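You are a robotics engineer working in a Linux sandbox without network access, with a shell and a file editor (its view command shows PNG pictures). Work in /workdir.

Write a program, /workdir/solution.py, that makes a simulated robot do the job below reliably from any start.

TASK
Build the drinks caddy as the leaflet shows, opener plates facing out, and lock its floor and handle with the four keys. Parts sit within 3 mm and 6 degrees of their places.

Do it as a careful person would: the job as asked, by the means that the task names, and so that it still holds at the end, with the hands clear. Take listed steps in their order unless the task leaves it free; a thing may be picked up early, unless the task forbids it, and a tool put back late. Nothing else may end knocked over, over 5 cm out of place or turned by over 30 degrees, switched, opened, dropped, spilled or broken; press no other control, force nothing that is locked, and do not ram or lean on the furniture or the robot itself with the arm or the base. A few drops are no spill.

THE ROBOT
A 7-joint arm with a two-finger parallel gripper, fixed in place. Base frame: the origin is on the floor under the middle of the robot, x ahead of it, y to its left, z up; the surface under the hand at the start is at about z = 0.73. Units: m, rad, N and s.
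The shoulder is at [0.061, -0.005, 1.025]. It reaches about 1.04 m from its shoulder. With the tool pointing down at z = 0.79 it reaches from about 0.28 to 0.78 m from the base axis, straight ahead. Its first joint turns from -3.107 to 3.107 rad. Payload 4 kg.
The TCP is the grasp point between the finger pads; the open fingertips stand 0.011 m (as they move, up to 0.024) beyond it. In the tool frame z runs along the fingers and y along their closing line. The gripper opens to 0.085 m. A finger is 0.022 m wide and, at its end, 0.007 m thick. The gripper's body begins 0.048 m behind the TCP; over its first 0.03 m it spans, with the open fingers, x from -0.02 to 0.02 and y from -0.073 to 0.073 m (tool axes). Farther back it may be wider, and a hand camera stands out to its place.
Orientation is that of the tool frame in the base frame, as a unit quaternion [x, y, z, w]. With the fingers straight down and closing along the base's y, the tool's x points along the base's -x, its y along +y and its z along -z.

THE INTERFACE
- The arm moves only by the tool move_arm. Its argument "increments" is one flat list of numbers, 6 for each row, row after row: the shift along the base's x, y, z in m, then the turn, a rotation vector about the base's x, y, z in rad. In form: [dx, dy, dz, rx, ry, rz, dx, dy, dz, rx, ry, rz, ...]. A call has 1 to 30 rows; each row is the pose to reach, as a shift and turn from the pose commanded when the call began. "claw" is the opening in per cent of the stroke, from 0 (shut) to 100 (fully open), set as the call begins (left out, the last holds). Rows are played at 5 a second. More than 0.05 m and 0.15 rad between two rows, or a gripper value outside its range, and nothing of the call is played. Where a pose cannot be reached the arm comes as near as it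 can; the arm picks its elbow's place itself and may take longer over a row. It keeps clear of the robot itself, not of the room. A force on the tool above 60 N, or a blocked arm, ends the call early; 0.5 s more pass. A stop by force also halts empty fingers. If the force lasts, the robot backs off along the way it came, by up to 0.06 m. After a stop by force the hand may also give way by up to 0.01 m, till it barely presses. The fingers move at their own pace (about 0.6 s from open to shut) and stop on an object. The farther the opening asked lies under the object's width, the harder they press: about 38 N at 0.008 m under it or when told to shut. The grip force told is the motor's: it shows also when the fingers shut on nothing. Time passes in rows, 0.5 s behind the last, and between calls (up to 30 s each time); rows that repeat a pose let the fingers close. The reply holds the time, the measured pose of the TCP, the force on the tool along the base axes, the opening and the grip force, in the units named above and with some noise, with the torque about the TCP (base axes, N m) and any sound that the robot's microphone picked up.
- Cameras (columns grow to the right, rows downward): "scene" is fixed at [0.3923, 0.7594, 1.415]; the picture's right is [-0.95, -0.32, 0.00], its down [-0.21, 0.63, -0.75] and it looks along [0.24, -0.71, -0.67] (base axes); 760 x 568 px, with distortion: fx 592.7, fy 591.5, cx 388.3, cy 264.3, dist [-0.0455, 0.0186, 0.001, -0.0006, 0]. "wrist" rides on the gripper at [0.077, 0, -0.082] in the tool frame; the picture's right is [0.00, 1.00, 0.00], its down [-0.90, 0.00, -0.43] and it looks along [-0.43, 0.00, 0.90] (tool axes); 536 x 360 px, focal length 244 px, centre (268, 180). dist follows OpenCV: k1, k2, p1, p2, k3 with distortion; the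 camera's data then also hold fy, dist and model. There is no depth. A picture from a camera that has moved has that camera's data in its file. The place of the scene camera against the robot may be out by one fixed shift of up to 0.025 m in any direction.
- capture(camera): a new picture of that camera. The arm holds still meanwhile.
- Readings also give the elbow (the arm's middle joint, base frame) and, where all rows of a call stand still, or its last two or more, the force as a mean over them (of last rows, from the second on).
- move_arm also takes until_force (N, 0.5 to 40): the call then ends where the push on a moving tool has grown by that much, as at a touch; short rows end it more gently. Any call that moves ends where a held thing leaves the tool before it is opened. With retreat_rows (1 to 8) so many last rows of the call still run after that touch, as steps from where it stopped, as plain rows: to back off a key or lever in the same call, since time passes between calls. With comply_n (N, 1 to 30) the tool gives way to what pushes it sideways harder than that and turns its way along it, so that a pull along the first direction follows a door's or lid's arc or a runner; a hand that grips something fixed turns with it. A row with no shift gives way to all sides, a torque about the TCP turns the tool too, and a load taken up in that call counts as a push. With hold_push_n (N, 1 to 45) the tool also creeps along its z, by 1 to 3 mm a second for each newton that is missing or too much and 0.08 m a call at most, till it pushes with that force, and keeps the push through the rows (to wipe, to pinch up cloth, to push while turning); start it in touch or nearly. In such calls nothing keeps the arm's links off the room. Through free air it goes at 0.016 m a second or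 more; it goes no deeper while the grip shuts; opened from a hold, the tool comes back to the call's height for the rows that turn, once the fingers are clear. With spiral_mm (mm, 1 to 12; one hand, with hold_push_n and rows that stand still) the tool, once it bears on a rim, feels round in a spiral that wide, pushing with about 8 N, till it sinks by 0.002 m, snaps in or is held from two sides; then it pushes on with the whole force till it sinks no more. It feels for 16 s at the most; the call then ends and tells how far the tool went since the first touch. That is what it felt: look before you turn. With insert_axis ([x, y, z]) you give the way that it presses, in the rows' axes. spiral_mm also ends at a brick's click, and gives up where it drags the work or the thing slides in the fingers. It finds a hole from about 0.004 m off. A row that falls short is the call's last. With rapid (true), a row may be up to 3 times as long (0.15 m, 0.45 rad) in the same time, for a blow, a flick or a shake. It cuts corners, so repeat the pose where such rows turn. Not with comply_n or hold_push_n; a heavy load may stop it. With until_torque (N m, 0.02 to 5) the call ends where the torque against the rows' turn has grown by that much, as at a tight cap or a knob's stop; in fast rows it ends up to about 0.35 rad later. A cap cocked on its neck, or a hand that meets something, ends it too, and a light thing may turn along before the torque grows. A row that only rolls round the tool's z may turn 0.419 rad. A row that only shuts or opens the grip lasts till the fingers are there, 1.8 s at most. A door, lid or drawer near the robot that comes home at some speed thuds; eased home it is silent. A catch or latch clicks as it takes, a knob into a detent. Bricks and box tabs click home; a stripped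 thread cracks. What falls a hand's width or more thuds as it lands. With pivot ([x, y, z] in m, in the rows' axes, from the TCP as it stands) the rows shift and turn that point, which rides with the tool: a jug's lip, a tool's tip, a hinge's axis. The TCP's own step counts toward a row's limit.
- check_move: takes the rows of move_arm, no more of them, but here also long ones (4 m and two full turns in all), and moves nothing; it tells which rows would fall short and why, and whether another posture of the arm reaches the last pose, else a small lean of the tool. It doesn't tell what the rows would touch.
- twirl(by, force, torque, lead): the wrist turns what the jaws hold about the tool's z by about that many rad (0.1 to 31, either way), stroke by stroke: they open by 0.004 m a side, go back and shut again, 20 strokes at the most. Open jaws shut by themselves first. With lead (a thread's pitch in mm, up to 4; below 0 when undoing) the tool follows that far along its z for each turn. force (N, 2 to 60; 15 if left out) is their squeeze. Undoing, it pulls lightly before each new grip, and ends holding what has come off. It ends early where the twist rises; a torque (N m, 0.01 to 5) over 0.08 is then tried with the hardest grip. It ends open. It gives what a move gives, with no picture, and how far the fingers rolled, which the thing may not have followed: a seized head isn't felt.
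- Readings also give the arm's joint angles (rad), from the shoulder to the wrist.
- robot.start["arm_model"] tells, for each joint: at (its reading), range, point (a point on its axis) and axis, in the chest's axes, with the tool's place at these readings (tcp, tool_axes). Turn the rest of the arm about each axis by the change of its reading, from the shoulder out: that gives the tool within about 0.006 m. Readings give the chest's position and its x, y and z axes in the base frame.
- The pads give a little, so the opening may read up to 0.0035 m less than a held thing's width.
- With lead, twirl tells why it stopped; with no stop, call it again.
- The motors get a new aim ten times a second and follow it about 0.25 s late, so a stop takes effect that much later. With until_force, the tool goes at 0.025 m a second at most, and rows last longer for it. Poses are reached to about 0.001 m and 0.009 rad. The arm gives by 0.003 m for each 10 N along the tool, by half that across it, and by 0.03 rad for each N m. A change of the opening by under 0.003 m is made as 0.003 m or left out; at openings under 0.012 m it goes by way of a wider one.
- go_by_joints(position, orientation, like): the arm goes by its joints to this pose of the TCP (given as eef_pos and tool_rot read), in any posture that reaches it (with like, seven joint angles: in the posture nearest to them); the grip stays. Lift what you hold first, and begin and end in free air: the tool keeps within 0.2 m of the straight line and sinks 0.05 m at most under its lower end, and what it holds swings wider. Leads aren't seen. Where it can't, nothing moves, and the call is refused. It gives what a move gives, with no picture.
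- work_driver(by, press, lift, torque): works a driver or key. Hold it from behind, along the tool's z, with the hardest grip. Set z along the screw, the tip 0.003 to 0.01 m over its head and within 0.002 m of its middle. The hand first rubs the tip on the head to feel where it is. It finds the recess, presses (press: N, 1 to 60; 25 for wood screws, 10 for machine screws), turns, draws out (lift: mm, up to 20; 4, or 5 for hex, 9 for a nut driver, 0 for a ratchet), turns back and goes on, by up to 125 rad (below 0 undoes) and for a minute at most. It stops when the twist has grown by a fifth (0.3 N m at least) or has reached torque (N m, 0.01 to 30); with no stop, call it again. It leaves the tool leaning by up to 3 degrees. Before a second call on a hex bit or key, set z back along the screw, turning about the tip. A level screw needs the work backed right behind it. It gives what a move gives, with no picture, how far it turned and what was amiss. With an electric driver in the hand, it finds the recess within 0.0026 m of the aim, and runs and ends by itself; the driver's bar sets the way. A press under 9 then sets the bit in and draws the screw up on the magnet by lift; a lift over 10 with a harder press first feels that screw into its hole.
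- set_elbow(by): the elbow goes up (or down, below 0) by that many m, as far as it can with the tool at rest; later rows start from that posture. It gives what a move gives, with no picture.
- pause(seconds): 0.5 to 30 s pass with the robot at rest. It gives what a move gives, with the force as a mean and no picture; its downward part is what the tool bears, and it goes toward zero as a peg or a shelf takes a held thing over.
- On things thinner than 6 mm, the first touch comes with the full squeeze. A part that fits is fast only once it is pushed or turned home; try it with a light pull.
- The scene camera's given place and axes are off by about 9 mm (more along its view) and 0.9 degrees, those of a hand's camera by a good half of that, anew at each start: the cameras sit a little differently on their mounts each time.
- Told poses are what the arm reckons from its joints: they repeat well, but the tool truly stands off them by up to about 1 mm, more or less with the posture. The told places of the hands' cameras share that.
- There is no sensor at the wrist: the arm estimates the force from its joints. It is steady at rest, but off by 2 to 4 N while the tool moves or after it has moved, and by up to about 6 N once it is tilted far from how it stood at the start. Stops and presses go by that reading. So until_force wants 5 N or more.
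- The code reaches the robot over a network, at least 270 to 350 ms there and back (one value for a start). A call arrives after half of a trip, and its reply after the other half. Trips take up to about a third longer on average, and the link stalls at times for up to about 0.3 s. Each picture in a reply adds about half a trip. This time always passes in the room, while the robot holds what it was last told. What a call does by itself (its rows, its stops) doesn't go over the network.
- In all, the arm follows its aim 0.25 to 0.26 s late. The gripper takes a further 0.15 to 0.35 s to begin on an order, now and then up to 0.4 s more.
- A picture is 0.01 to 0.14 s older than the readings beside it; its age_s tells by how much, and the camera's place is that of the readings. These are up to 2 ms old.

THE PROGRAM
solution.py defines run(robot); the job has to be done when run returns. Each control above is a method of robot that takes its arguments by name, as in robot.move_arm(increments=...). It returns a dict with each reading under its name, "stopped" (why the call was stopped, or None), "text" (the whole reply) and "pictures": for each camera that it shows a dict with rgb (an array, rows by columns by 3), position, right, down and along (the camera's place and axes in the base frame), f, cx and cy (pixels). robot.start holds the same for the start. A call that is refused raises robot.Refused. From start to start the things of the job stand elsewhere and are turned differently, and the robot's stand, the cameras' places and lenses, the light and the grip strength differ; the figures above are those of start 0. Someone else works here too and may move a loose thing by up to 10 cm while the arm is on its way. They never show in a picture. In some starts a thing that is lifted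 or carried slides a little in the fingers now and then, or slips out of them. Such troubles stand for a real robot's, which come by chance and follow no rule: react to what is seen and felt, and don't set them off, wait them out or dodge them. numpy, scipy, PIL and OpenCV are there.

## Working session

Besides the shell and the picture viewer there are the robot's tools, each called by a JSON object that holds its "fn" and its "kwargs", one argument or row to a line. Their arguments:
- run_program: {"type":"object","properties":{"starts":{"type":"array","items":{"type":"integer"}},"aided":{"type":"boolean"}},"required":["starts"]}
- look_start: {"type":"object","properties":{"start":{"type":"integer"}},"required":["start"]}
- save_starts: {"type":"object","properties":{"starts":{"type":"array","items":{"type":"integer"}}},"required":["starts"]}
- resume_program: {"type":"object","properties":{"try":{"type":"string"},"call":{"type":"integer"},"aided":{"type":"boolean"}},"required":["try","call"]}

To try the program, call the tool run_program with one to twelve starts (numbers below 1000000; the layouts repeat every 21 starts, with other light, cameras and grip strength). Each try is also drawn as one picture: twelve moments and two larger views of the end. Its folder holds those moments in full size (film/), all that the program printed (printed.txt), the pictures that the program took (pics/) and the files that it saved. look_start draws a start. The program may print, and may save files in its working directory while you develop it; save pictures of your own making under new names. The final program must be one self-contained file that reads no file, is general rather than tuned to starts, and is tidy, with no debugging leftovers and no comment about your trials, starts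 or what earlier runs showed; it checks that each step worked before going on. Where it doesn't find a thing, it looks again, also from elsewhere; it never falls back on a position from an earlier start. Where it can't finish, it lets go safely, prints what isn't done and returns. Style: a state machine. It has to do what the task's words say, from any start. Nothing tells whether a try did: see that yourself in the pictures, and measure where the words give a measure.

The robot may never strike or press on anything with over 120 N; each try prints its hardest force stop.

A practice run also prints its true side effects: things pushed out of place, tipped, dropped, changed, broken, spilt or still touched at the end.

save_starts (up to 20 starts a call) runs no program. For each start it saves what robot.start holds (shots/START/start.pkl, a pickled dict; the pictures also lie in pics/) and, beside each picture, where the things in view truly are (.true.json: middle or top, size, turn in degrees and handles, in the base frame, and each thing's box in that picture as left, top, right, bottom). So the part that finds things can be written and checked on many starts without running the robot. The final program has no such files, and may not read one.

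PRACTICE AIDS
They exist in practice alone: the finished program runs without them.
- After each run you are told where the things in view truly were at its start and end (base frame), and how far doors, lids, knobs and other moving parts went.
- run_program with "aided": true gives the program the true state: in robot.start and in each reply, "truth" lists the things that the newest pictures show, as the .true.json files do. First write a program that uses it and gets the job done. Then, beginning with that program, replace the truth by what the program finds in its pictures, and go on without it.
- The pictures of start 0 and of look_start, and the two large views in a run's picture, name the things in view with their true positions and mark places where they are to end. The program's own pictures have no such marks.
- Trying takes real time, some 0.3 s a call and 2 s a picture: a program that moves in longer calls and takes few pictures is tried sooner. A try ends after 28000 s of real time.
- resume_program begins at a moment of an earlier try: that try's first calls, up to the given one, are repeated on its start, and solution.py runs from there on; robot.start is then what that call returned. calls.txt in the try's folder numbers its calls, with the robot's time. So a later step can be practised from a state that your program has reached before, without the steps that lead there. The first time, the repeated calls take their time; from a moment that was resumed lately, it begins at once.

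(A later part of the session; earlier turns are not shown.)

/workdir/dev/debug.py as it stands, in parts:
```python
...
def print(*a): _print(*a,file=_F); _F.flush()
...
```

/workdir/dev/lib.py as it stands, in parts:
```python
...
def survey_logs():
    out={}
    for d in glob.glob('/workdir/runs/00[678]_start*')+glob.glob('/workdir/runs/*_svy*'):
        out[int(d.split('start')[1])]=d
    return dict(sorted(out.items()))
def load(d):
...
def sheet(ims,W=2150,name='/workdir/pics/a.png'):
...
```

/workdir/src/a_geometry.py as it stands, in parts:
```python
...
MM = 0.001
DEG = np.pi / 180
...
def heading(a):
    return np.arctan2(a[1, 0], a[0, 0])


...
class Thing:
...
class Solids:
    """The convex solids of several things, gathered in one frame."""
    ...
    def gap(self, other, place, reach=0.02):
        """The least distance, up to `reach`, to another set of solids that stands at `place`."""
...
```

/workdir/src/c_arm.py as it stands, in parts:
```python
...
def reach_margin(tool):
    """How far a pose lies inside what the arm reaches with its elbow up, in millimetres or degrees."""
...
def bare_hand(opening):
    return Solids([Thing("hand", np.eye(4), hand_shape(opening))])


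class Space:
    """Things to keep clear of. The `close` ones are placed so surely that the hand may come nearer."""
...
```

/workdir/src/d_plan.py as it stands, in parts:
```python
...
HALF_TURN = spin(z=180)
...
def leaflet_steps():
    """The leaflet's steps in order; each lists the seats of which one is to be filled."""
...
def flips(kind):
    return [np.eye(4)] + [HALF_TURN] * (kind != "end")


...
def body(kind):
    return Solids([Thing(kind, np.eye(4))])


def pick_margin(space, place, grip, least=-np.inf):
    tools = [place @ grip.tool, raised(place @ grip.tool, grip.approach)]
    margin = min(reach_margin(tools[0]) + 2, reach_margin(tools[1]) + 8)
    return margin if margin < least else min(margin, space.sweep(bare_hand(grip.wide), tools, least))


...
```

```bash
cd /workdir && cat src/b_vision.py src/e_find.py
```

```text
# ---------------------------------------------------------------- pictures and edge fitting

class Lens:
    """Corrections to the hand camera's told pose and focal length."""

    def __init__(self):
        self.mount, self.zoom = np.eye(4), 1.0


class View:
    """One picture of the hand camera."""

    def __init__(self, picture, opening, lens):
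        self.rgb = picture["rgb"].astype(np.float32)
        axes = np.c_[picture["right"], picture["down"], picture["along"]]
        self.told = pose(picture["position"], Rotation.from_matrix(axes).as_matrix())
        self.tool = self.told @ inv(CAMERA_MOUNT)
        self.focal, self.centre = picture["f"], np.array([picture["cx"], picture["cy"]])
        self.hand = Thing("hand", self.tool, hand_shape(opening))
        self.hand_solids = Solids([self.hand])
        self.hand_solids.planes = self.hand_solids.planes[:9]
        self.lens = lens

    @property
    def camera(self):
        return self.told @ self.lens.mount

    def project(self, points):
        local = apply(inv(self.camera), points)
        return local[:, :2] / np.maximum(local[:, 2:], 1e-3) * self.focal * self.lens.zoom + self.centre

    def inside(self, pixels, border=3):
        size = np.array(self.rgb.shape[1::-1])
        return ((pixels > border) & (pixels < size - 1 - border)).all(1)

    def sees(self, points, others=None):
        eye = self.camera[:3, 3]
        seen = self.inside(self.project(points))
        seen[seen] = ~self.hand_solids.hide(points[seen], eye, 1.2 * MM)
        if others is not None:
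            seen[seen] = ~others.hide(points[seen], eye, -0.4 * MM)
        return seen

    def read(self, pixels, image=None):
        """The picture's values at a two-dimensional array of pixel positions."""
        pixels = pixels.astype(np.float32)
        return cv2.remap(self.rgb if image is None else image, pixels[..., 0], pixels[..., 1],
                         cv2.INTER_LINEAR, borderMode=cv2.BORDER_REPLICATE)


class Samples:
    """Points on the visible edges of some things, with the picture's contrast across each."""

    STEP, GAMMA = 0.5, 2.4

    def __init__(self, view, things, others, reach, spacing=3.0):
        self.view, self.reach = view, reach
        play = (0.3 if len(things) > 1 else 0.1) * MM
        eye = view.camera[:3, 3]
        points, runs, labels = [np.zeros((0, 3))], [np.zeros((0, 3))], [np.zeros(0, int)]
        for thing in things:
            local_eye = apply(inv(thing.place), eye)
            for a, b, face, other in thing.shape.edges:
                if max(face @ (local_eye - a), other @ (local_eye - a)) <= 0:
                    continue
                ends = apply(thing.place, [a, b])
                length = min(np.linalg.norm(np.subtract(*view.project(ends))), 400)
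                if length > 4:
                    along = np.linspace(1.8 / length, 1 - 1.8 / length, max(int(length / spacing), 1))
                    points.append(ends[0] + along[:, None] * (ends[1] - ends[0]))
                    runs.append(np.tile((b - a) @ thing.place[:3, :3].T / np.linalg.norm(b - a), (len(along), 1)))
                    labels.append(np.full(len(along), len(labels)))
        points, runs, labels = np.vstack(points), np.vstack(runs), np.concatenate(labels)
        if things[0].kind == "hand":
            seen = view.inside(view.project(points))
        else:
            seen = view.sees(points, Solids(things))
            seen[seen] = ~others.hide(points[seen], eye, 0.2 * MM)
        self.points, labels = points[seen], labels[seen]
        self.count = len(self.points)
        if not self.count:
            return
        self.pixels = view.project(self.points)
        tangent = view.project(self.points + runs[seen] * MM) - self.pixels
        tangent /= np.linalg.norm(tangent, axis=1, keepdims=True)
        self.normal = tangent[:, ::-1] * (1, -1)
        self.weight = 1 / np.maximum(np.bincount(labels)[labels] / 6, 1) / self._crowding(tangent, labels)
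        self.play = play * view.focal / np.linalg.norm(self.points - eye, axis=1)
        self._scan(tangent)

    def _crowding(self, tangent, labels):
        """Parallel edges that lie close together in the picture disturb each other."""
        offset = self.pixels[None] - self.pixels[:, None]
        across = np.abs((offset * self.normal[:, None]).sum(2))
        along = np.abs((offset * tangent[:, None]).sum(2))
        near = (across < 2.8) & (along < 3) & (labels[None] != labels[:, None]) & (np.abs(tangent @ tangent.T) > 0.9)
        return np.where(near.any(1), 6.0, 1.0)

    def _scan(self, tangent):
        self.offsets = np.arange(-self.reach - 3, self.reach + 3.01, self.STEP)
        line = self.pixels[:, None] + self.offsets[None, :, None] * self.normal[:, None]
        colour = sum(self.view.read(line + k * tangent[:, None]) for k in (-1.2, 0, 1.2)) / 3
        level = gaussian_filter1d(colour.mean(2), 2 / self.STEP, axis=1, mode="nearest")
        self.contrast = self._steepness(colour) / (level + 40)
        sharp = self._steepness(255 * (colour / 255) ** self.GAMMA)
        left, middle, right = sharp[:, :-2], sharp[:, 1:-1], sharp[:, 2:]
        peak = (middle > left) & (middle >= right) & (self.contrast[:, 1:-1] > 0.022)
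        self.peak_at = self.offsets[1:-1] + self.STEP * 0.5 * (left - right) / np.minimum(left - 2 * middle + right, -1e-6)
        self.peak_size = np.where(peak, np.minimum(self.contrast[:, 1:-1] / 0.09, 1.0), 0)

    def _steepness(self, colour):
        slope = gaussian_filter1d(colour, 0.7 / self.STEP, axis=1, order=1, mode="nearest") / self.STEP
        return np.linalg.norm(2 * slope - slope.mean(2, keepdims=True), axis=2) / np.sqrt(3)

    def camera_motion(self):
        """Pixels of movement across the edges for a movement of the points in the camera's frame."""
        local = apply(inv(self.view.camera), self.points)
        scale = self.view.focal / local[:, 2:]
        return local, np.c_[self.normal, -(self.normal * local[:, :2]).sum(1) / local[:, 2]] * scale

    def motion(self, frame):
        """The same for a step (shift and turn) of the things in the axes of `frame`."""
        gradient = self.camera_motion()[1] @ self.view.camera[:3, :3].T @ frame[:3, :3]
        return np.c_[gradient, np.cross(apply(inv(frame), self.points), gradient)]

    def lens_motion(self):
        """The same for a step of the camera on its mount and a change of its focal length."""
        local, gradient = self.camera_motion()
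        return np.c_[-gradient, -np.cross(local, gradient), ((self.pixels - self.view.centre) * self.normal).sum(1)]

    def match(self, predicted, width):
        """For each sample the edge nearest to its predicted offset, and the trust in it."""
        trust = self.peak_size * np.exp(-0.5 * (self.peak_at - predicted[:, None]) ** 2 / (width ** 2 + self.play[:, None] ** 2))
        best = trust.argmax(1)
        rows = np.arange(self.count)
        return self.peak_at[rows, best], trust[rows, best]

    def votes(self, motion, steps):
        """How well each of many steps lays the samples on edges."""
        support = np.minimum(self.contrast / 0.09, 1.0)
        support = support - 0.5 * gaussian_filter1d(support, 2.5 / self.STEP, axis=1, mode="nearest")
        index = np.rint((motion @ steps.T - self.offsets[0]) / self.STEP).astype(int)
        index = np.clip(index, 0, len(self.offsets) - 1)
        return np.sqrt(self.weight) @ np.take_along_axis(support, index, 1)


def solve(groups, motions, prior, start, widths):
    """Robust least squares for a step that lays the samples on the picture's edges.

    `prior` holds the step's standard deviations, `start` the part of it already taken."""
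    step = np.zeros(len(prior))
    for width in widths:
        normal = np.diag(1 / prior ** 2)
        right = -start / prior ** 2
        for group, motion in zip(groups, motions):
            found, trust = group.match(motion @ step, width)
            weighted = motion.T * (trust * group.weight / (0.25 ** 2 + 4 * group.play ** 2))
            normal = normal + weighted @ motion
            right = right + weighted @ found
        step = np.linalg.solve(normal, right)
    return step


class Fit:
    """Lays a rigid group of things on the edges in some pictures, beginning from the step `seed`.

    `prior` gives how far the group may be off, in the axes of `frame` (mm and degrees);
    `search` maps up to three of these six freedoms to a range that is tried throughout."""

    UNIT = np.array([MM] * 3 + [DEG] * 3)

    def __init__(self, views, things, others, frame, prior, search=None, seed=(0,) * 6):
        self.views, self.things, self.others, self.frame = views, things, others, frame
        self.score, self.count, self.move = 0.0, 0, np.eye(4)
        self._advance(np.array(seed) * self.UNIT)
        if search:
            self._search(search)
        taken = np.zeros(6)
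        for widths in ((1.5, 1.2, 1.0), (0.9, 0.7, 0.6, 0.6)):
            groups = self._sample(3)
            if not groups:
                return
            motions = [g.motion(self.move @ frame) for g in groups]
            step = solve(groups, motions, np.array(prior) * self.UNIT, taken, widths)
            taken += step
            self._advance(step)
        hits = [g.match(m @ step, 0.8)[1] > 0.2 for g, m in zip(groups, motions)]
        weights = np.sqrt(np.concatenate([g.weight for g in groups]))
        self.count = len(weights)
        self.score = weights @ np.concatenate(hits) / (weights.sum() + 1)

    @property
    def offset(self):
        """The whole step in millimetres and degrees."""
        return to_step(inv(self.frame) @ self.move @ self.frame) / self.UNIT

    def moved(self):
        return [Thing(t.kind, from_step(to_step(self.move @ t.place)), t.shape) for t in self.things]

    def adopt(self):
        """Moves things that stand on the table to their new places, at the heights they had."""
        for thing, moved in zip(self.things, self.moved()):
            step = step_between(thing.place, moved.place) * (1, 1, 0, 0, 0, 1)
            thing.place = from_step(to_step(stepped(thing.place, step)))

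    def _advance(self, step):
        self.move = self.move @ self.frame @ from_step(step) @ inv(self.frame)

    def _sample(self, reach, spacing=3.0):
        groups = [Samples(view, self.moved(), self.others, reach, spacing) for view in self.views]
        return [g for g in groups if g.count]

    def _search(self, search):
        groups, frame = self._sample(1, 5.0), self.move @ self.frame
        if not groups:
            return
        speed = np.percentile(np.abs(np.vstack([g.motion(frame) for g in groups])), 90, axis=0) * self.UNIT
        spans = {axis: span * speed[axis] for axis, span in search.items()}
        lines = [np.linspace(-span, span, 2 * int(np.clip(np.ceil(spans[axis]), 1, 12)) + 1) * self.UNIT[axis]
                 for axis, span in search.items()]
        steps = np.zeros((np.prod([len(line) for line in lines]), 6))
        steps[:, list(search)] = np.stack(np.meshgrid(*lines), -1).reshape(-1, len(lines))
        groups = self._sample(int(min(sum(spans.values()), 45)) + 1, 5.0)
        self._advance(steps[sum(g.votes(g.motion(frame), steps) for g in groups).argmax()])


def fit_on_table(views, things, others, seeds=((0,) * 6,)):
    """The best fit of things that can only have slid and turned on the table."""
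    frame, others = levelled(things[0].place), Solids(others)
    prior = [4, 4, 0.1 if things[0].kind == "key" else 0.5, 0.03, 0.03, 3]
    fits = [Fit(views, things, others, frame, prior, search, seed) for seed in seeds for search in (None, {0: 6, 1: 6, 5: 4})]
    return max(fits, key=lambda fit: fit.score - 0.04 * (fit is not fits[0]))


def calibrate(views, floor, others):
    """Corrects the views' lens and the floor's place together; returns the share of edges met."""
    prior = np.r_[np.array([5, 5, 9, 1, 1, 1]) * Fit.UNIT, 0.005, np.array([30, 30, 0.15, 0.05, 0.05, 10]) * Fit.UNIT]
    lens, others = views[0].lens, Solids(others)
    total = np.r_[to_step(lens.mount), lens.zoom - 1, np.zeros(6)]
    for reach, widths in ((12, (6, 5, 4, 3)), (6, (3, 2, 1.5)), (3, (1.2, 0.8)), (3, (0.7, 0.6, 0.6))):
        groups = [g for g in (Samples(view, [floor], others, reach) for view in views) if g.count]
        motions = [np.c_[g.lens_motion(), g.motion(floor.place)] for g in groups]
        step = solve(groups, motions, prior, total, widths)
        total += step
        floor.place = floor.place @ from_step(step[7:])
        lens.mount, lens.zoom = from_step(total[:6]), 1 + total[6]
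    floor.place = levelled(floor.place)
    return np.mean(np.concatenate([g.match(m @ step, 0.8)[1] > 0.2 for g, m in zip(groups, motions)]))


def centre_fingers(views):
    """Shifts the lens sideways so that the fingers are seen where they are."""
    fits = [Fit([view], [view.hand], None, view.tool, [0.01, 3, 0.01, 0.01, 0.01, 0.01], {1: 3}) for view in views]
    views[0].lens.mount = shift(-np.median([fit.offset[1] for fit in fits])) @ views[0].lens.mount


def find_floor(views):
    floor = [t for t in TRUTH_THINGS() if t.kind == "floor"][0]
    if floor.place[1, 0] < 0:
        floor.place = floor.place @ HALF_TURN
    return floor


class Ground:
    def bare(self, kind, place):
        p = apply(place, np.vstack(body(kind).points))
        return (p[:, :2].min(0) > (0.33, -0.33)).all() and (p[:, :2].max(0) < (0.8, 0.62)).all()


def take_stock(bench, views, held=None):
    bench.ground = Ground()
    if len(bench.things) == 1:
        bench.things += [t for t in TRUTH_THINGS() if t.kind != "floor"]
    else:
        raise SystemExit("search")
```

```bash
cd /workdir && cat src/c_arm.py dev/mock.py dev/debug.py dev/lib.py s.sh d.sh build.py
```

```text
# ---------------------------------------------------------------- reach and free space

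SHOULDER = np.array([0.061, 0.0, 1.025])
UPPER_ARM, FOREARM, WRIST, STRETCH = 0.4207, 0.3144, 0.3095, 0.727
DOWN = np.diag([1.0, -1.0, -1.0])
TABLE_TOP = Thing("table", on_table(0.6, 0, 0), Shape().solid(2, rectangle(-600, 600, -1200, 1200), -90, 0, 3000))


class Trouble(Exception):
    """A step did not go as planned."""


def raised(place, height):
    return shift(z=height) @ place


def wrist_offset(tool):
    return tool[:3, 3] - WRIST * tool[:3, 2] - SHOULDER


def attitude(tool):
    """The tool's lean from straight down, the bearing of the wrist, and the camera's bearing from that."""
    axis = np.cross([0, 0, -1], tool[:3, 2])
    lean = axis * np.arccos(np.clip(-tool[2, 2], -1, 1)) / max(np.linalg.norm(axis), 1e-9)
    offset = wrist_offset(tool)
    bearing = np.arctan2(offset[1], offset[0])
    return lean, bearing, wrap(heading(turn(-lean) @ tool[:3, :3]) - bearing)


def reach_margin(tool):
    """How far a pose lies inside what the arm reaches with its elbow up, in millimetres or degrees."""
    offset = wrist_offset(tool)
    span = np.linalg.norm(offset)
    margin = min(STRETCH - span, span - 0.26) / MM
    if margin < 0:
        return margin
    along = offset / span
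    up = np.array([0, 0, 1]) - along[2] * along
    foot = (UPPER_ARM ** 2 - FOREARM ** 2 + span ** 2) / (2 * span)
    elbow = foot * along + np.sqrt(UPPER_ARM ** 2 - foot ** 2) * up / np.linalg.norm(up)
    bend = np.arccos((offset - elbow) @ tool[:3, 2] / FOREARM) / DEG
    return min(margin, 116 - bend, 155 - abs(attitude(tool)[2]) / DEG)


def drawn_in(tool):
    """The same pose, moved level toward the robot if that is needed to reach it."""
    offset = wrist_offset(tool)
    level = np.linalg.norm(offset[:2])
    excess = max(level - np.sqrt(max((STRETCH - 0.008) ** 2 - offset[2] ** 2, 0.01)), 0)
    return pose(np.r_[-offset[:2] * excess / level, 0]) @ tool


def glide(a, b, length, angle):
    """Poses on the straight line from a to b; the camera never swings past the robot's side."""
    (lean_a, *twist_a), (lean_b, *twist_b) = attitude(a), attitude(b)
    start = np.r_[a[:3, 3], lean_a, sum(twist_a)]
    change = np.r_[b[:3, 3], lean_b, sum(twist_b)] - start
    count = int(np.ceil(max(np.linalg.norm(change[:3]) / length, np.linalg.norm(change[3:]) / angle, 1)))
    steps = start + change * np.arange(1, count + 1)[:, None] / count
    return [pose(s[:3], turn(s[3:6]) @ turn([0, 0, s[6]]) @ DOWN) for s in steps]


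@lru_cache(maxsize=None)
def bare_hand(opening):
    return Solids([Thing("hand", np.eye(4), hand_shape(opening))])


class Space:
    """Things to keep clear of. The `close` ones are placed so surely that the hand may come nearer."""

    FAR, TRUST = 15.0, 4.0

    def __init__(self, things, close=()):
        self.far = Solids([t for t in things if t not in close])
        self.close = Solids(list(close) + [TABLE_TOP])

    def gap(self, body, place):
        return min(self.far.gap(body, place, self.FAR * MM) / MM,
                   self.close.gap(body, place, self.FAR * MM) / MM + self.TRUST)

    def sweep(self, body, places, least=-np.inf):
        """The smallest gap (mm) of a body on straight lines through some places."""
        smallest = self.gap(body, places[0])
        for a, b in zip(places, places[1:]):
            for place in between(a, b, 0.012, 0.08):
                if smallest < least:
                    return smallest
                smallest = min(smallest, self.gap(body, place))
        return smallest

    def route(self, bodies, start, end):
        """The corners of a clear way from `start` to `end`: up, across and down if that can be."""
        def gap(tool):
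            return min(self.gap(body, tool) for body in bodies)

        def clear(a, b, need=12.0):
            return all(reach_margin(p) > -1 and gap(p) >= need for p in glide(a, b, 0.012, 0.08)[::-1])

        leaving, arriving = (min(gap(p) - 0.7, 6.0) for p in (start, end))
        if np.linalg.norm(start[:2, 3] - end[:2, 3]) < 0.03 and clear(start, end, min(leaving, arriving)):
            return [start, end]
        for level in max(start[2, 3], end[2, 3]) + np.arange(0, 0.4, 0.02):
            up, over = (drawn_in(raised(p, (level - p[2, 3]) / MM)) for p in (start, end))
            if clear(end, over, arriving) and clear(start, up, leaving) and clear(up, over):
                return [up, over, end]

        chance = np.random.default_rng(0)
        trees = [[[start]], [[end]]]
        for round_ in range(1500):
            side = round_ % 2
            path = trees[side][chance.integers(len(trees[side]))]
            step = chance.normal((0, 0, 0.04, 0, 0, 0), (0.05, 0.05, 0.04, 0.1, 0.1, 0.2)) * chance.uniform(0.3, 1.5)
            node = stepped(path[-1], step)
            if gap(node) < 12 or not clear(path[-1], node, 12.0 if len(path) > 1 else (leaving, arriving)[side]):
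                continue
            trees[side].append(path + [node])
            for other in sorted(trees[1 - side][1:], key=lambda p: len(p) * 40 + apart(p[-1], node)[0])[:2]:
                if clear(node, other[-1]):
                    corners = path + [node] + other[::-1]
                    return (corners[::-1] if side else corners)[1:]
        raise Trouble("no clear way for the arm")


# ---------------------------------------------------------------- the arm

class Arm:
    """`tool` is the measured pose and `aim` the commanded one, which is reckoned along."""

    def __init__(self, robot):
        self.robot, self.lens = robot, Lens()
        self._note(robot.start)
        self.aim = self.tool

    def _note(self, reply):
        self.tool = pose(reply["eef_pos"], Rotation.from_quat(reply["tool_rot"]).as_matrix())
        self.opening = reply["gripper_width"] / MM
        self.force = np.array(reply["contact_force"])
        self.stopped = reply["stopped"]

    def play(self, poses, **options):
        """Goes through the poses; returns False if something stopped the tool."""
        for first in range(0, len(poses), 30):
            batch = poses[first:first + 30]
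            rows = np.concatenate([step_between(self.aim, p) for p in batch])
            self._note(self.robot.move_arm(increments=rows.tolist(), **options))
            distance, angle = apart(self.tool, batch[-1])
            if self.stopped or distance > 8 or angle > 3:
                self.aim = self.tool
                return False
            self.aim = stepped(batch[-1], 0.3 * step_between(batch[-1], self.tool))
        return True

    def move(self, target, pace=0.04):
        if not self.play(glide(self.aim, target, pace, 0.13)):
            raise Trouble(f"the arm did not get to its pose ({self.stopped})")

    def shifted(self, vector):
        return pose(vector) @ self.aim

    def settle(self, target, point=(0, 0, 0)):
        """Brings a point of the tool's frame exactly to where it lies at the target pose."""
        distance, angle = apart(self.tool, target)
        if distance > 5 or angle > 0.5:
            self.move(target, 0.02)
        goal = apply(target, point) - self.tool[:3, :3] @ point
        if np.linalg.norm(goal - self.tool[:3, 3]) > 0.4 * MM:
            self.move(self.shifted(goal - self.aim[:3, 3]))

    def feel(self, direction, marks, paces, force):
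        """Goes slowly past marks (mm) along a direction; returns True if the tool met something."""
        distances = [0.0]
        for mark, pace in zip(marks, paces):
            count = int(np.ceil(abs(mark - distances[-1]) / pace))
            distances += list(np.linspace(distances[-1], mark, count + 1)[1:])
        return not self.play([self.shifted(np.multiply(direction, d * MM)) for d in distances[1:]], until_force=force)

    def set_opening(self, opening):
        self._note(self.robot.move_arm(increments=[0.0] * 6, claw=float(np.clip(100 * opening / FULL_OPENING, 0, 100))))

    def swing_to(self, target):
        """Goes by the joints into the elbow-up posture at a pose."""
        _, bearing, twist = attitude(target)
        self._note(self.robot.go_by_joints(
            position=target[:3, 3].tolist(), orientation=Rotation.from_matrix(target[:3, :3]).as_quat().tolist(),
            like=[float(bearing), 0.6, 0.0, 1.3, 0.0, 1.1, float(twist)]))
        self.aim = self.tool

    def look(self):
        view = View(self.robot.capture(camera="wrist")["pictures"]["wrist"], self.opening, self.lens)
        self.tool = view.tool
        return view
"""crude offline stand-in: kinematic arm, flat-shaded renderer, parts stick to the hand"""
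import sys,os,pickle,numpy as np,cv2
from scipy.spatial import HalfspaceIntersection, ConvexHull
import lib
from lib import *
COL={'floor':(235,195,140),'end':(150,105,55),'side':(225,185,125),'cross divider':(95,40,35),'short divider':(235,205,150),'handle':(235,210,160),'key':(85,55,42),'rack':(110,90,75),'key block':(120,100,85),'leaflet':(225,225,220),'hand':(35,35,35)}
def render(cam,things,f=244.1,S=1):
    W,H=536,360; im=np.zeros((H,W,3),np.float32); im[:]=(125,130,135); Z=np.full((H,W),9.,np.float32)
    for t in things:
        M=inv(cam)@t.place; sols=t.shape.solids[:9] if t.kind=='hand' else t.shape.solids
        for planes,pts in sols:
            P=apply(M,pts); 
            if P[:,2].max()<0.01: continue
            u=P[:,:2]/np.maximum(P[:,2:],0.005)*f+(268,180)
            x0,y0=np.clip(np.floor(u.min(0)),0,(W,H)).astype(int); x1,y1=np.clip(np.ceil(u.max(0))+1,0,(W,H)).astype(int)
            if x1<=x0 or y1<=y0: continue
            n=planes[:,:3]@M[:3,:3].T; d=planes[:,3]+n@M[:3,3]
            X,Y=np.meshgrid((np.arange(x0,x1)-268)/f,(np.arange(y0,y1)-180)/f); R=np.stack([X,Y,np.ones_like(X)],-1).astype(np.float32)
            k=R@n.T.astype(np.float32); k[np.abs(k)<1e-9]=1e-9; tt=d.astype(np.float32)/k
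            en=np.where(k<0,tt,0); i=en.argmax(-1); en=en.max(-1); le=np.where(k>0,tt,9).min(-1)
            m=(en<le)&(en>0)&(en<Z[y0:y1,x0:x1]); nw=planes[:,:3]@t.place[:3,:3].T
            sh=(0.62+0.38*nw[:,2]+0.13*nw[:,0]+0.07*nw[:,1])[i]
            if t.kind in('floor','handle','key block'):
                L=apply(inv(M),R*en[...,None])/MM
                for hx in ((-92.5,92.5) if t.kind!='key block' else (-66,-22,22,66)): sh=np.where((abs(L[...,0]-hx)<6.1)&(abs(L[...,1])<6.1),0.15,sh)
            Z[y0:y1,x0:x1][m]=en[m]; im[y0:y1,x0:x1][m]=sh[m][:,None]*COL[t.kind]
    return np.clip(cv2.GaussianBlur(im,(0,0),0.8)+np.random.randn(H,W,3)*1.5,0,255).astype(np.uint8)
class Mock:
    class Refused(Exception): pass
    def __init__(s,start,events=None):
        V,s.T=load(survey_logs()[start]); s.tool=pose((0.5,0.1,1.02),DOWN); s.w=85.2; s.held=None; s.t=0; s.events=events or (lambda m,n:None); s.n=0
        s.start=s.reply(); s.start['truth']=s.truth(); s.worst=99
    def truth(s):
        nm={'floor':'caddy floor'}; out=[]
        for t in s.T:
            p=t.place@shift(96.5)@spin(z=-90) if t.kind=='leaflet' else t.place
            out.append(dict(name=nm.get(t.kind,t.kind),centre=p[:3,3].round(4).tolist(),yaw=heading(p)/DEG,size=0,tilt=round(np.degrees(np.arccos(min(p[2,2],1)))),foot_top_z=[p[2,3],0]))
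        return out
    def reply(s,stop=None):
        s.t+=1.5; s.n+=1; s.events(s,s.n)
        return dict(stopped=stop,text='',time_s=s.t,eef_pos=s.tool[:3,3].round(4).tolist(),tool_rot=Rotation.from_matrix(s.tool[:3,:3]).as_quat().round(3).tolist(),contact_force=[0,0,0],ft_torque=[0,0,0],gripper_width=s.w/1000,gripper_force=0,elbow=[0,0,1.4],pictures={})
    def go_by_joints(s,position,orientation,like): s.tool=pose(position,Rotation.from_quat(orientation).as_matrix()); return s.reply()
    def pause(s,seconds): return s.reply()
    def grip(s,w):
        if s.held and w>s.w:
            p=s.held.place
            if s.held.kind=='short divider' and 0.78<p[2,3]<0.8: p[2,3]=0.778
            if abs(p[2,3]-TABLE)<0.003 and p[2,2]>0.97: s.held.place=on_table(*p[:2,3],heading(p))
            fl=[t for t in s.T if t.kind=='floor'][0]
            for st in leaflet_steps():
                for se in st:
                    for f in (np.eye(4),HALF_TURN):
                        for f2 in (np.eye(4),HALF_TURN):
                            h=fl.place@f@se.home@f2
                            if se.kind==s.held.kind and max(apart(h,s.held.place))<5: s.held.place=h
            s.held=None
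        if w<s.w and not s.held:
            for t in s.T:
                ys=np.arange(-s.w/2,s.w/2,0.1); inside=np.zeros(len(ys),bool)
                for dx in (-8,0,8):
                  for dz in (3,9):
                    P=apply(s.tool,np.c_[ys*0+dx,ys,ys*0+finger_swing(s.w)[1]-dz]*MM)
                    for pl in Solids([t]).planes: inside|=((P@pl[:,:3].T-pl[:,3]).max(1)<0)
                if inside.any() and np.ptp(ys[inside])>w:
                    t.place=pose(-s.tool[:3,1]*(ys[inside].max()+ys[inside].min())/2*MM)@t.place
                    H=inv(s.tool)@t.place; a=H[:3,np.abs(H[1,:3]).argmax()]; a=a*np.sign(a[1]); c=shift(z=finger_swing(s.w)[1]-6)
                    H=c@pose(rotation=turn(np.cross(a,[0,1,0])))@inv(c)@H; t.place=s.tool@H
                    s.held=t; s.H=H; s.w=min((6,8,11,18,26,28,48,50,72),key=lambda x:abs(x-np.ptp(ys[inside])+0.7)); return
        if not s.held: s.w=w
    def move_arm(s,increments,claw=None,until_force=None,**k):
        R=np.reshape(increments,(-1,6)); assert 1<=len(R)<=30
        d=np.diff(np.vstack([np.zeros(6),R]),axis=0)
        if np.linalg.norm(d[:,:3],axis=1).max()>0.05: raise s.Refused('long row')
        if claw is not None: s.grip(claw*0.852)
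        t0=s.tool; other=Solids([t for t in s.T if t is not s.held]+[TABLE_TOP])
        for r in R:
            new=stepped(t0,r)
            if reach_margin(new)<-3: print('MOCK out of reach',s.n,reach_margin(new))
            g=other.gap(bare_hand(round(s.w)),new)/MM
            if g<0 and not until_force: print('MOCK hand hits',s.n,round(g,1))
            if s.held:
                p=new@s.H; low=min(q[:,2].min() for q in Solids([Thing(s.held.kind,p)]).points)
                if low<TABLE-1e-5 and until_force and r[2]<-1e-3:
                    s.tool=raised(new,(TABLE-low)/MM); s.held.place=s.tool@s.H; return s.reply('force')
                fl=[t for t in s.T if t.kind=='floor'][0]; q=(inv(fl.place)@p)[:3,3]/MM
                home={'key':2 if q[2]<100 else 169,'side':24,'cross divider':48}.get(s.held.kind)
                if home and until_force and r[2]<-1e-3 and abs(q[0])<100 and abs(q[1])<80 and q[2]<home:
                    s.tool=raised(new,home-q[2]); s.held.place=s.tool@s.H; return s.reply('force')
                s.held.place=p
            s.tool=new
        return s.reply()
    def capture(s,camera):
        cam=s.tool@CAMERA_MOUNT; s.n+=1
        rgb=render(cam@from_step(np.array([2,-3,4,.2,-.3,.2])*Fit.UNIT),s.T+[Thing('hand',s.tool,hand_shape(s.w))])
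        return dict(truth=s.truth(),pictures={'wrist':dict(rgb=rgb,position=cam[:3,3],right=cam[:3,0],down=cam[:3,1],along=cam[:3,2],f=244.1,cx=268,cy=180)})
def play(start,events=None):
    d=f'/workdir/runs/mock{start}'; os.makedirs(d,exist_ok=True); os.chdir(d)
    g={}; exec(compile(open('/workdir/solution.py').read(),'solution.py','exec'),g); m=Mock(start,events); g['run'](m); return m
if __name__=='__main__':
    for a in sys.argv[1:]: t0=time.time(); m=play(int(a)); print('mock',a,m.n,'calls',round(time.time()-t0),'s')


# ================================================================ development only
import pickle, time, traceback
np.set_printoptions(precision=2, suppress=True, linewidth=200)
_F=open('dbg.txt','w'); _print=print
def print(*a): _print(*a,file=_F); _F.flush()
LOG = []; TRUTH = {}; JOB = [None]; NCALL = [0]; LAST = [None]
def _kind(n): return n.replace('caddy ','').replace('tusk ','').replace('end rack','rack').replace('board rack','rack')
def _tplace(t):
    k=_kind(t['name']); p=on_table(*t['centre'][:2],t['yaw']*DEG); p[2,3]=t['foot_top_z'][0]
    if t['name']=='end rack': p=p@spin(z=180)
    if k=='leaflet': p=p@spin(z=90)@shift(-96.5)
    return p
def TRUTH_THINGS():
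    return [Thing(_kind(t['name']),_tplace(t)) for t in TRUTH.values() if _kind(t['name']) in SHAPES]
class Spy:
    def __init__(s,r): s.r=r; s.start=r.start; s.Refused=r.Refused; s.t=0
    def rot(s,r):
        R=Rotation.from_quat(r['tool_rot']); d=(R*s.__dict__.get('R',R).inv()).as_rotvec()/DEG; s.R=R; return d.round(1)
    def __getattr__(s,n):
        def f(**k):
            r=getattr(s.r,n)(**k); NCALL[0]+=1
            if n=='capture':
                LAST[0]=r.get('truth')
                j=JOB[0]
                for t in r.get('truth') or []:
                    if 'yaw' in t and 'size' in t:
                        if len(LOG)<9: TRUTH[(t['name'],tuple(t['centre']))]=t
                        elif _kind(t['name']) in SHAPES and j.bench.things:
                            q=_tplace(t); pc=r['pictures'][k['camera']]
                            tool=pose(pc['position'],np.c_[pc['right'],pc['down'],pc['along']])@inv(CAMERA_MOUNT)
                            d=min([apart(tool@j.hold if j.hold is not None and o is j.errand.part else o.place,q)[0] for o in j.bench.things if o.kind==_kind(t['name'])] or [0])
                            if d>4.5+5*(t['name']=='caddy leaflet'): print(f"    ?? {t['name']} is {d:.0f} mm off the model: {t['centre']} yaw {t['yaw']} tilt {t['tilt']}")
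                LOG.append(dict(picture=r['pictures'][k['camera']],camera=k['camera'],opening=j.arm.opening,mount=j.arm.lens.mount,zoom=j.arm.lens.zoom,truth=r.get('truth'),call=NCALL[0],
                    things=[(t.kind,t.place.copy(),t in j.bench.built) for t in j.bench.things],hold=j.hold,
                    part=j.bench.things.index(j.errand.part) if j.errand and j.errand.part in j.bench.things else None,state=getattr(j,'dbg',''),seat=j.errand and j.errand.seat.name))
                print(f'    [{NCALL[0]}] picture {len(LOG)-1}')
            elif n!='check_move':
                s.t=r['time_s']
                inc=np.reshape(k.get('increments',[0]*6),(-1,6))
                print(f"    [{NCALL[0]}] {r['time_s']:.0f}s {n[:4]} {len(inc)} {inc[-1]/Fit.UNIT} {' '.join(f'{a[0]}{b:.0f}' for a,b in k.items() if a in('claw','until_force'))} -> {r['eef_pos']} R{s.rot(r)} F{r['contact_force']} T{r['ft_torque']} w{r['gripper_width']*1000:.1f} el{r['elbow'][2]:.2f} {(r['stopped'] or '')[:60]}")
            return r
        return f
def _wrap(cls,name):
    f=getattr(cls,name)
    def g(self,*a,**k):
        r=f(self,*a,**k)
        if r is not None and hasattr(r,'score'):
            print(f'    {name} {r.things[0].kind} x{len(r.things)} score {r.score:.2f} n{r.count} off {r.offset}')
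            LOG[-1]['after']=[(t.kind,t.place.copy(),t in self.bench.built) for t in self.bench.things]
        return r
    setattr(cls,name,g)
for _n in ('refit','refit_hold'): _wrap(Job,_n)
def _relative():
    T=[t for t in LAST[0] or [] if 'yaw' in t and 'size' in t]; fl=[t for t in T if t['name']=='caddy floor']
    if not fl: return
    p=_tplace(fl[0]); p=p@HALF_TURN if p[1,0]<0 else p
    o=f"  truth floor {fl[0]['centre']} {fl[0]['yaw']} t{fl[0]['tilt']}:"
    for t in T:
        q=inv(p)@_tplace(t)
        if t is not fl[0] and np.abs(q[:2,3]).max()<0.135 and _kind(t['name']) not in('key block','rack'): o+=f" {_kind(t['name'])}{(q[:3,3]/MM).round(0).astype(int).tolist()}/{heading(q)/DEG:.0f}/t{t['tilt']}"
    print(o)
def _state(name):
    f=getattr(Job,name)
    def g(self):
        self.dbg=name; JOB[0]=self
        e=self.errand
        print(f"  {name}" if name!='approach' else f"== {e.seat.name}: {e.part.kind} at {e.part.place[:3,3].round(3).tolist()} merit {e.merit:.1f} grip {to_step(e.grip.tool)[:3]/MM} z {e.grip.tool[:3,2]}")
        try: r=f(self)
        except Trouble as t: print('!! trouble in',name,':',t); raise
        if name in('check',): _relative()
        return r
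    setattr(Job,name,g)
for _n in STATES: _state(_n)
_run=run
def run(robot):
    t0=time.process_time()
    try: _run(Spy(robot))
    except Exception: _print(traceback.format_exc()[-600:]); print(traceback.format_exc())
    finally:
        for x in LOG: x['picture']=dict(x['picture'],rgb=cv2.imencode('.png',x['picture']['rgb'])[1])
        pickle.dump(LOG,open('log.pkl','wb')); print('cpu',round(time.process_time()-t0))
        _print(''.join(l for l in open('dbg.txt') if l.startswith(('Not','Done')))[-500:])
import glob,pickle,time,sys
for f in sorted(glob.glob('/workdir/src/*.py')): exec(compile(open(f).read(),f,'exec'))
np.set_printoptions(precision=2,suppress=True,linewidth=200)
def survey_logs():
    out={}
    for d in glob.glob('/workdir/runs/00[678]_start*')+glob.glob('/workdir/runs/*_svy*'):
        out[int(d.split('start')[1])]=d
    return dict(sorted(out.items()))
def load(d):
    L=pickle.load(open(d+'/log.pkl','rb'))
    T={}
    for x in L:
        for t in x.get('truth') or []:
            if 'yaw' in t and 'size' in t: T[(t['name'],tuple(t['centre']))]=t
    things=[]
    for t in T.values():
        k=t['name'].replace('caddy ','').replace('tusk ','').replace('end rack','rack').replace('board rack','rack')
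        if k not in SHAPES: continue
        p=on_table(*t['centre'][:2],t['yaw']*DEG); p[2,3]=t['foot_top_z'][0]
        if t['name']=='end rack': p=p@spin(z=180)
        if k=='leaflet': p=p@spin(z=90)@shift(-96.5)
        things.append(Thing(k,p))
    ln=Lens(); V=[View(x['pictures']['wrist'],x['gripper_width']*1000,ln) for x in L[1:] if 'wrist' in x['pictures']]
    return V,things
def draw(view,things,others=(),sc=2,box=None):
    im=cv2.resize(view.rgb,None,fx=sc,fy=sc,interpolation=cv2.INTER_CUBIC).clip(0,255); im=((im/255)**0.8*255).astype(np.uint8)
    for t in things:
        g=Samples(view,[t],Solids([o for o in list(things)+list(others) if o is not t and o.kind!='hand']),3)
        if not g.count: continue
        ok=g.match(np.zeros(g.count),0.8)[1]>0.2
        for u,o in zip(g.pixels,ok): cv2.circle(im,tuple(np.rint(((u+0.5)*sc-0.5)*16).astype(int).tolist()),14,(0,255,0) if o else (255,0,255),-1,cv2.LINE_AA,4)
    if box: im=im[box[1]*sc:box[3]*sc,box[0]*sc:box[2]*sc]
    return im
def sheet(ims,W=2150,name='/workdir/pics/a.png'):
    x=y=h=0; pl=[]
    for im in ims:
        if x+im.shape[1]>W: x=0;y+=h+2;h=0
        pl.append((x,y)); x+=im.shape[1]+2; h=max(h,im.shape[0])
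    M=np.zeros((y+h,max(a+im.shape[1] for (a,b),im in zip(pl,ims)),3),np.uint8)
    for (a,b),im in zip(pl,ims): M[b:b+im.shape[0],a:a+im.shape[1]]=im
    cv2.imwrite(name,M[...,::-1])
#!/bin/bash
# s.sh run : short story of each try
for d in /workdir/runs/$1*; do echo "--- $(basename $d)"; grep -E "^==|seated|  short |!!|\?\?|^Not|^Done|^cpu" $d/dbg.txt | sed 's/ at \[.*//; s/^== //' | tr -s ' ' | tr '\n' ' ' | sed 's/\[ /[/g; s/ \]/]/g' | fold -w 2000; echo; done
#!/bin/bash
# d.sh run from-pattern count
grep -A${3:-30} -m1 -- "$2" /workdir/runs/$1/dbg.txt | tr -s ' ' | sed 's/\[ /[/g; s/ \]/]/g; s/ -\?0\. / 0 /g; s/ -\?0\. / 0 /g' | cut -c1-190
import glob,sys,re
s=''.join(open(f).read() for f in sorted(glob.glob('/workdir/src/*.py')))
if 'final' not in sys.argv:
    body=s[s.index('# ------------------------------------------------------------ states'):s.index('\ndef run(')]
    s+='\nSTATES=%r\n'%re.findall(r'    def (\w+)\(self\)',body)+open('/workdir/dev/debug.py').read()
    for a in sys.argv[1:]:
        if a.endswith('.py'): s+=open(a).read()
open('/workdir/solution.py','w').write(s); compile(s,'solution.py','exec'); print(s.count('\n'),'lines')
```

```bash
cd /workdir && cat > dev/t_handle.py <<'E'
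from lib import *
import sys
for lay in map(int,sys.argv[1:]):
    V,T=load(survey_logs()[lay])
    fl=[t for t in T if t.kind=='floor'][0]
    if fl.place[1,0]<0: fl.place=fl.place@HALF_TURN
    st=leaflet_steps()
    caddy=[fl]+[Thing(s[0].kind,fl.place@s[0].home) for s in st[:8]]
    h=[t for t in T if t.kind=='handle'][0]
    rest=[t for t in T if t.kind in('rack','key block','leaflet')]
    print('layout',lay,fl.place[:2,3],heading(fl.place)/DEG,'handle',h.place[:2,3],heading(h.place)/DEG)
    sp=Space(caddy+rest,caddy); pk=Space(caddy+rest)
    for seat in st[8]+st[9]:
        for g in seat.grips:
            way=[fl.place@p for p in seat.way]
            tools=[p@g.tool for p in way]
            print(seat.name,seat.mirror[0,0],'reach',np.array([reach_margin(t) for t in tools]),'body',np.array([sp.far.gap(body('handle'),p)/MM for p in way]),'hand',np.array([sp.gap(bare_hand(g.loose),t) for t in tools]),
              'pick',np.array([pick_margin(pk,h.place@f,g) for f in flips('handle')]))
E
cd dev && python t_handle.py 4 0 5
```

```text
layout 4 [0.56 0.24] 90.00000000000001 handle [0.69 0.21] -81.0
handle's first end 1.0 reach [46.77 47.74 54.72] body [20. 20. 20.] hand [15.   15.   11.35] pick [-12.56   0.91]
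handle's first end 1.0 reach [50.74 51.37 55.2 ] body [20. 20. 20.] hand [15.   15.   10.57] pick [-13.71  -6.25]
handle's first end -1.0 reach [-95.37 -83.96   6.04] body [20. 20. 20.] hand [15.   15.   11.35] pick [-12.56   0.91]
handle's first end -1.0 reach [-59.36 -48.47  21.98] body [20. 20. 20.] hand [15.   15.   10.57] pick [-13.71  -6.25]
handle 1.0 reach [57.05 57.3  57.25] body [20. 20. 20.] hand [13.34 15.    9.78] pick [ -7.86 -10.46]
handle 1.0 reach [54.22 53.72 52.35] body [20. 20. 20.] hand [15.  15.   9.3] pick [ -7.49 -13.87]
handle -1.0 reach [28.05 30.17 34.17] body [20. 20. 20.] hand [13.34 15.    9.78] pick [ -7.86 -10.46]
handle -1.0 reach [31.53 33.84 38.17] body [20. 20. 20.] hand [15.  15.   9.3] pick [ -7.49 -13.87]
layout 0 [0.66 0.15] 74.99999999999999 handle [0.8  0.08] 84.0
handle's first end 1.0 reach [46.61 47.45 53.  ] body [20. 20. 20.] hand [15.   15.   11.35] pick [ -1.52 -70.99]
handle's first end 1.0 reach [48.87 49.33 51.45] body [20. 20. 20.] hand [15.   15.   10.57] pick [ -3.61 -50.91]
handle's first end -1.0 reach [-164.89 -153.4   -62.2 ] body [20. 20. 20.] hand [15.   15.   11.35] pick [ -1.52 -70.99]
handle's first end -1.0 reach [-128.13 -117.11  -30.57] body [20. 20. 20.] hand [15.   15.   10.57] pick [ -3.61 -50.91]
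handle 1.0 reach [52.56 52.25 51.1 ] body [20. 20. 20.] hand [13.34 15.    9.78] pick [ -9.82 -31.51]
handle 1.0 reach [48.02 46.92 44.29] body [20. 20. 20.] hand [15.  15.   9.3] pick [-18.26 -20.78]
handle -1.0 reach [ 9.37 18.92 25.99] body [20. 20. 20.] hand [13.34 15.    9.78] pick [ -9.82 -31.51]
handle -1.0 reach [24.59 28.37 33.6 ] body [20. 20. 20.] hand [15.  15.   9.3] pick [-18.26 -20.78]
layout 5 [0.61 0.22] 90.00000000000001 handle [0.73 0.21] 89.00000000000001
handle's first end 1.0 reach [39.96 41.   48.2 ] body [20. 20. 20.] hand [15.   15.   11.35] pick [-13.62 -41.43]
handle's first end 1.0 reach [44.05 44.74 48.85] body [20. 20. 20.] hand [15.   15.   10.57] pick [-13.97 -16.13]
handle's first end -1.0 reach [-112.14 -101.41  -17.75] body [20. 20. 20.] hand [15.   15.   11.35] pick [-13.62 -41.43]
handle's first end -1.0 reach [-78.58 -68.43   9.54] body [20. 20. 20.] hand [15.   15.   10.57] pick [-13.97 -16.13]
handle 1.0 reach [50.65 50.9  50.86] body [20. 20. 20.] hand [13.34 15.    9.78] pick [-13.56 -13.63]
handle 1.0 reach [48.22 47.74 46.37] body [20. 20. 20.] hand [15.  15.   9.3] pick [-13.2  -13.51]
handle -1.0 reach [24.54 27.89 32.78] body [20. 20. 20.] hand [13.34 15.    9.78] pick [-13.56 -13.63]
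handle -1.0 reach [32.15 34.68 38.4 ] body [20. 20. 20.] hand [15.  15.   9.3] pick [-13.2  -13.51]
```

View /workdir/start0/pics/000_scene.png

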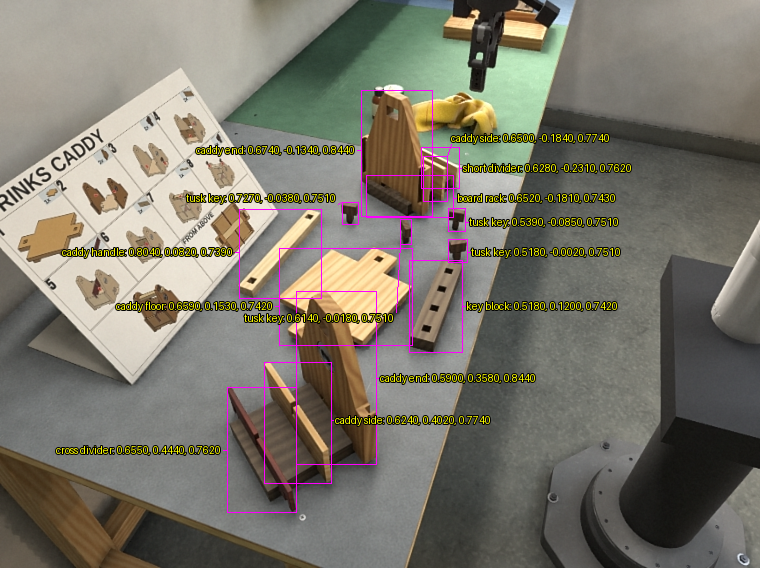

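```bash
cd /workdir && cat > dev/t_map.py <<'E'
from lib import *
import sys
def top(T,S=700,extra=()):
    im=np.full((int(0.62*S),int(1.1*S),3),255,np.uint8)
    def px(p): return np.c_[(0.7-p[:,1])*S,(0.92-p[:,0])*S]
    col={'floor':(230,170,60),'end':(150,90,40),'side':(220,120,0),'cross divider':(150,0,0),'short divider':(200,180,0),'handle':(0,150,0),'key':(255,0,255),'rack':(120,120,120),'key block':(0,0,0),'leaflet':(0,0,255),'zone':(0,200,200),'hand':(255,0,0)}
    for t in list(T)+list(extra):
        for pts in Solids([t]).points:
            cv2.polylines(im,[cv2.convexHull(np.rint(px(pts)*16).astype(np.int32))],True,col[t.kind],1,cv2.LINE_AA,4)
    return im
if __name__=='__main__':
    ims=[]
    for lay,d in survey_logs().items():
        V,T=load(d); im=top(T,390); cv2.putText(im,str(lay),(5,20),0,0.7,(0,0,0),2); ims.append(im)
    sheet(ims,2200)
E
cd dev && python t_map.py
```

```text
(no output)
```

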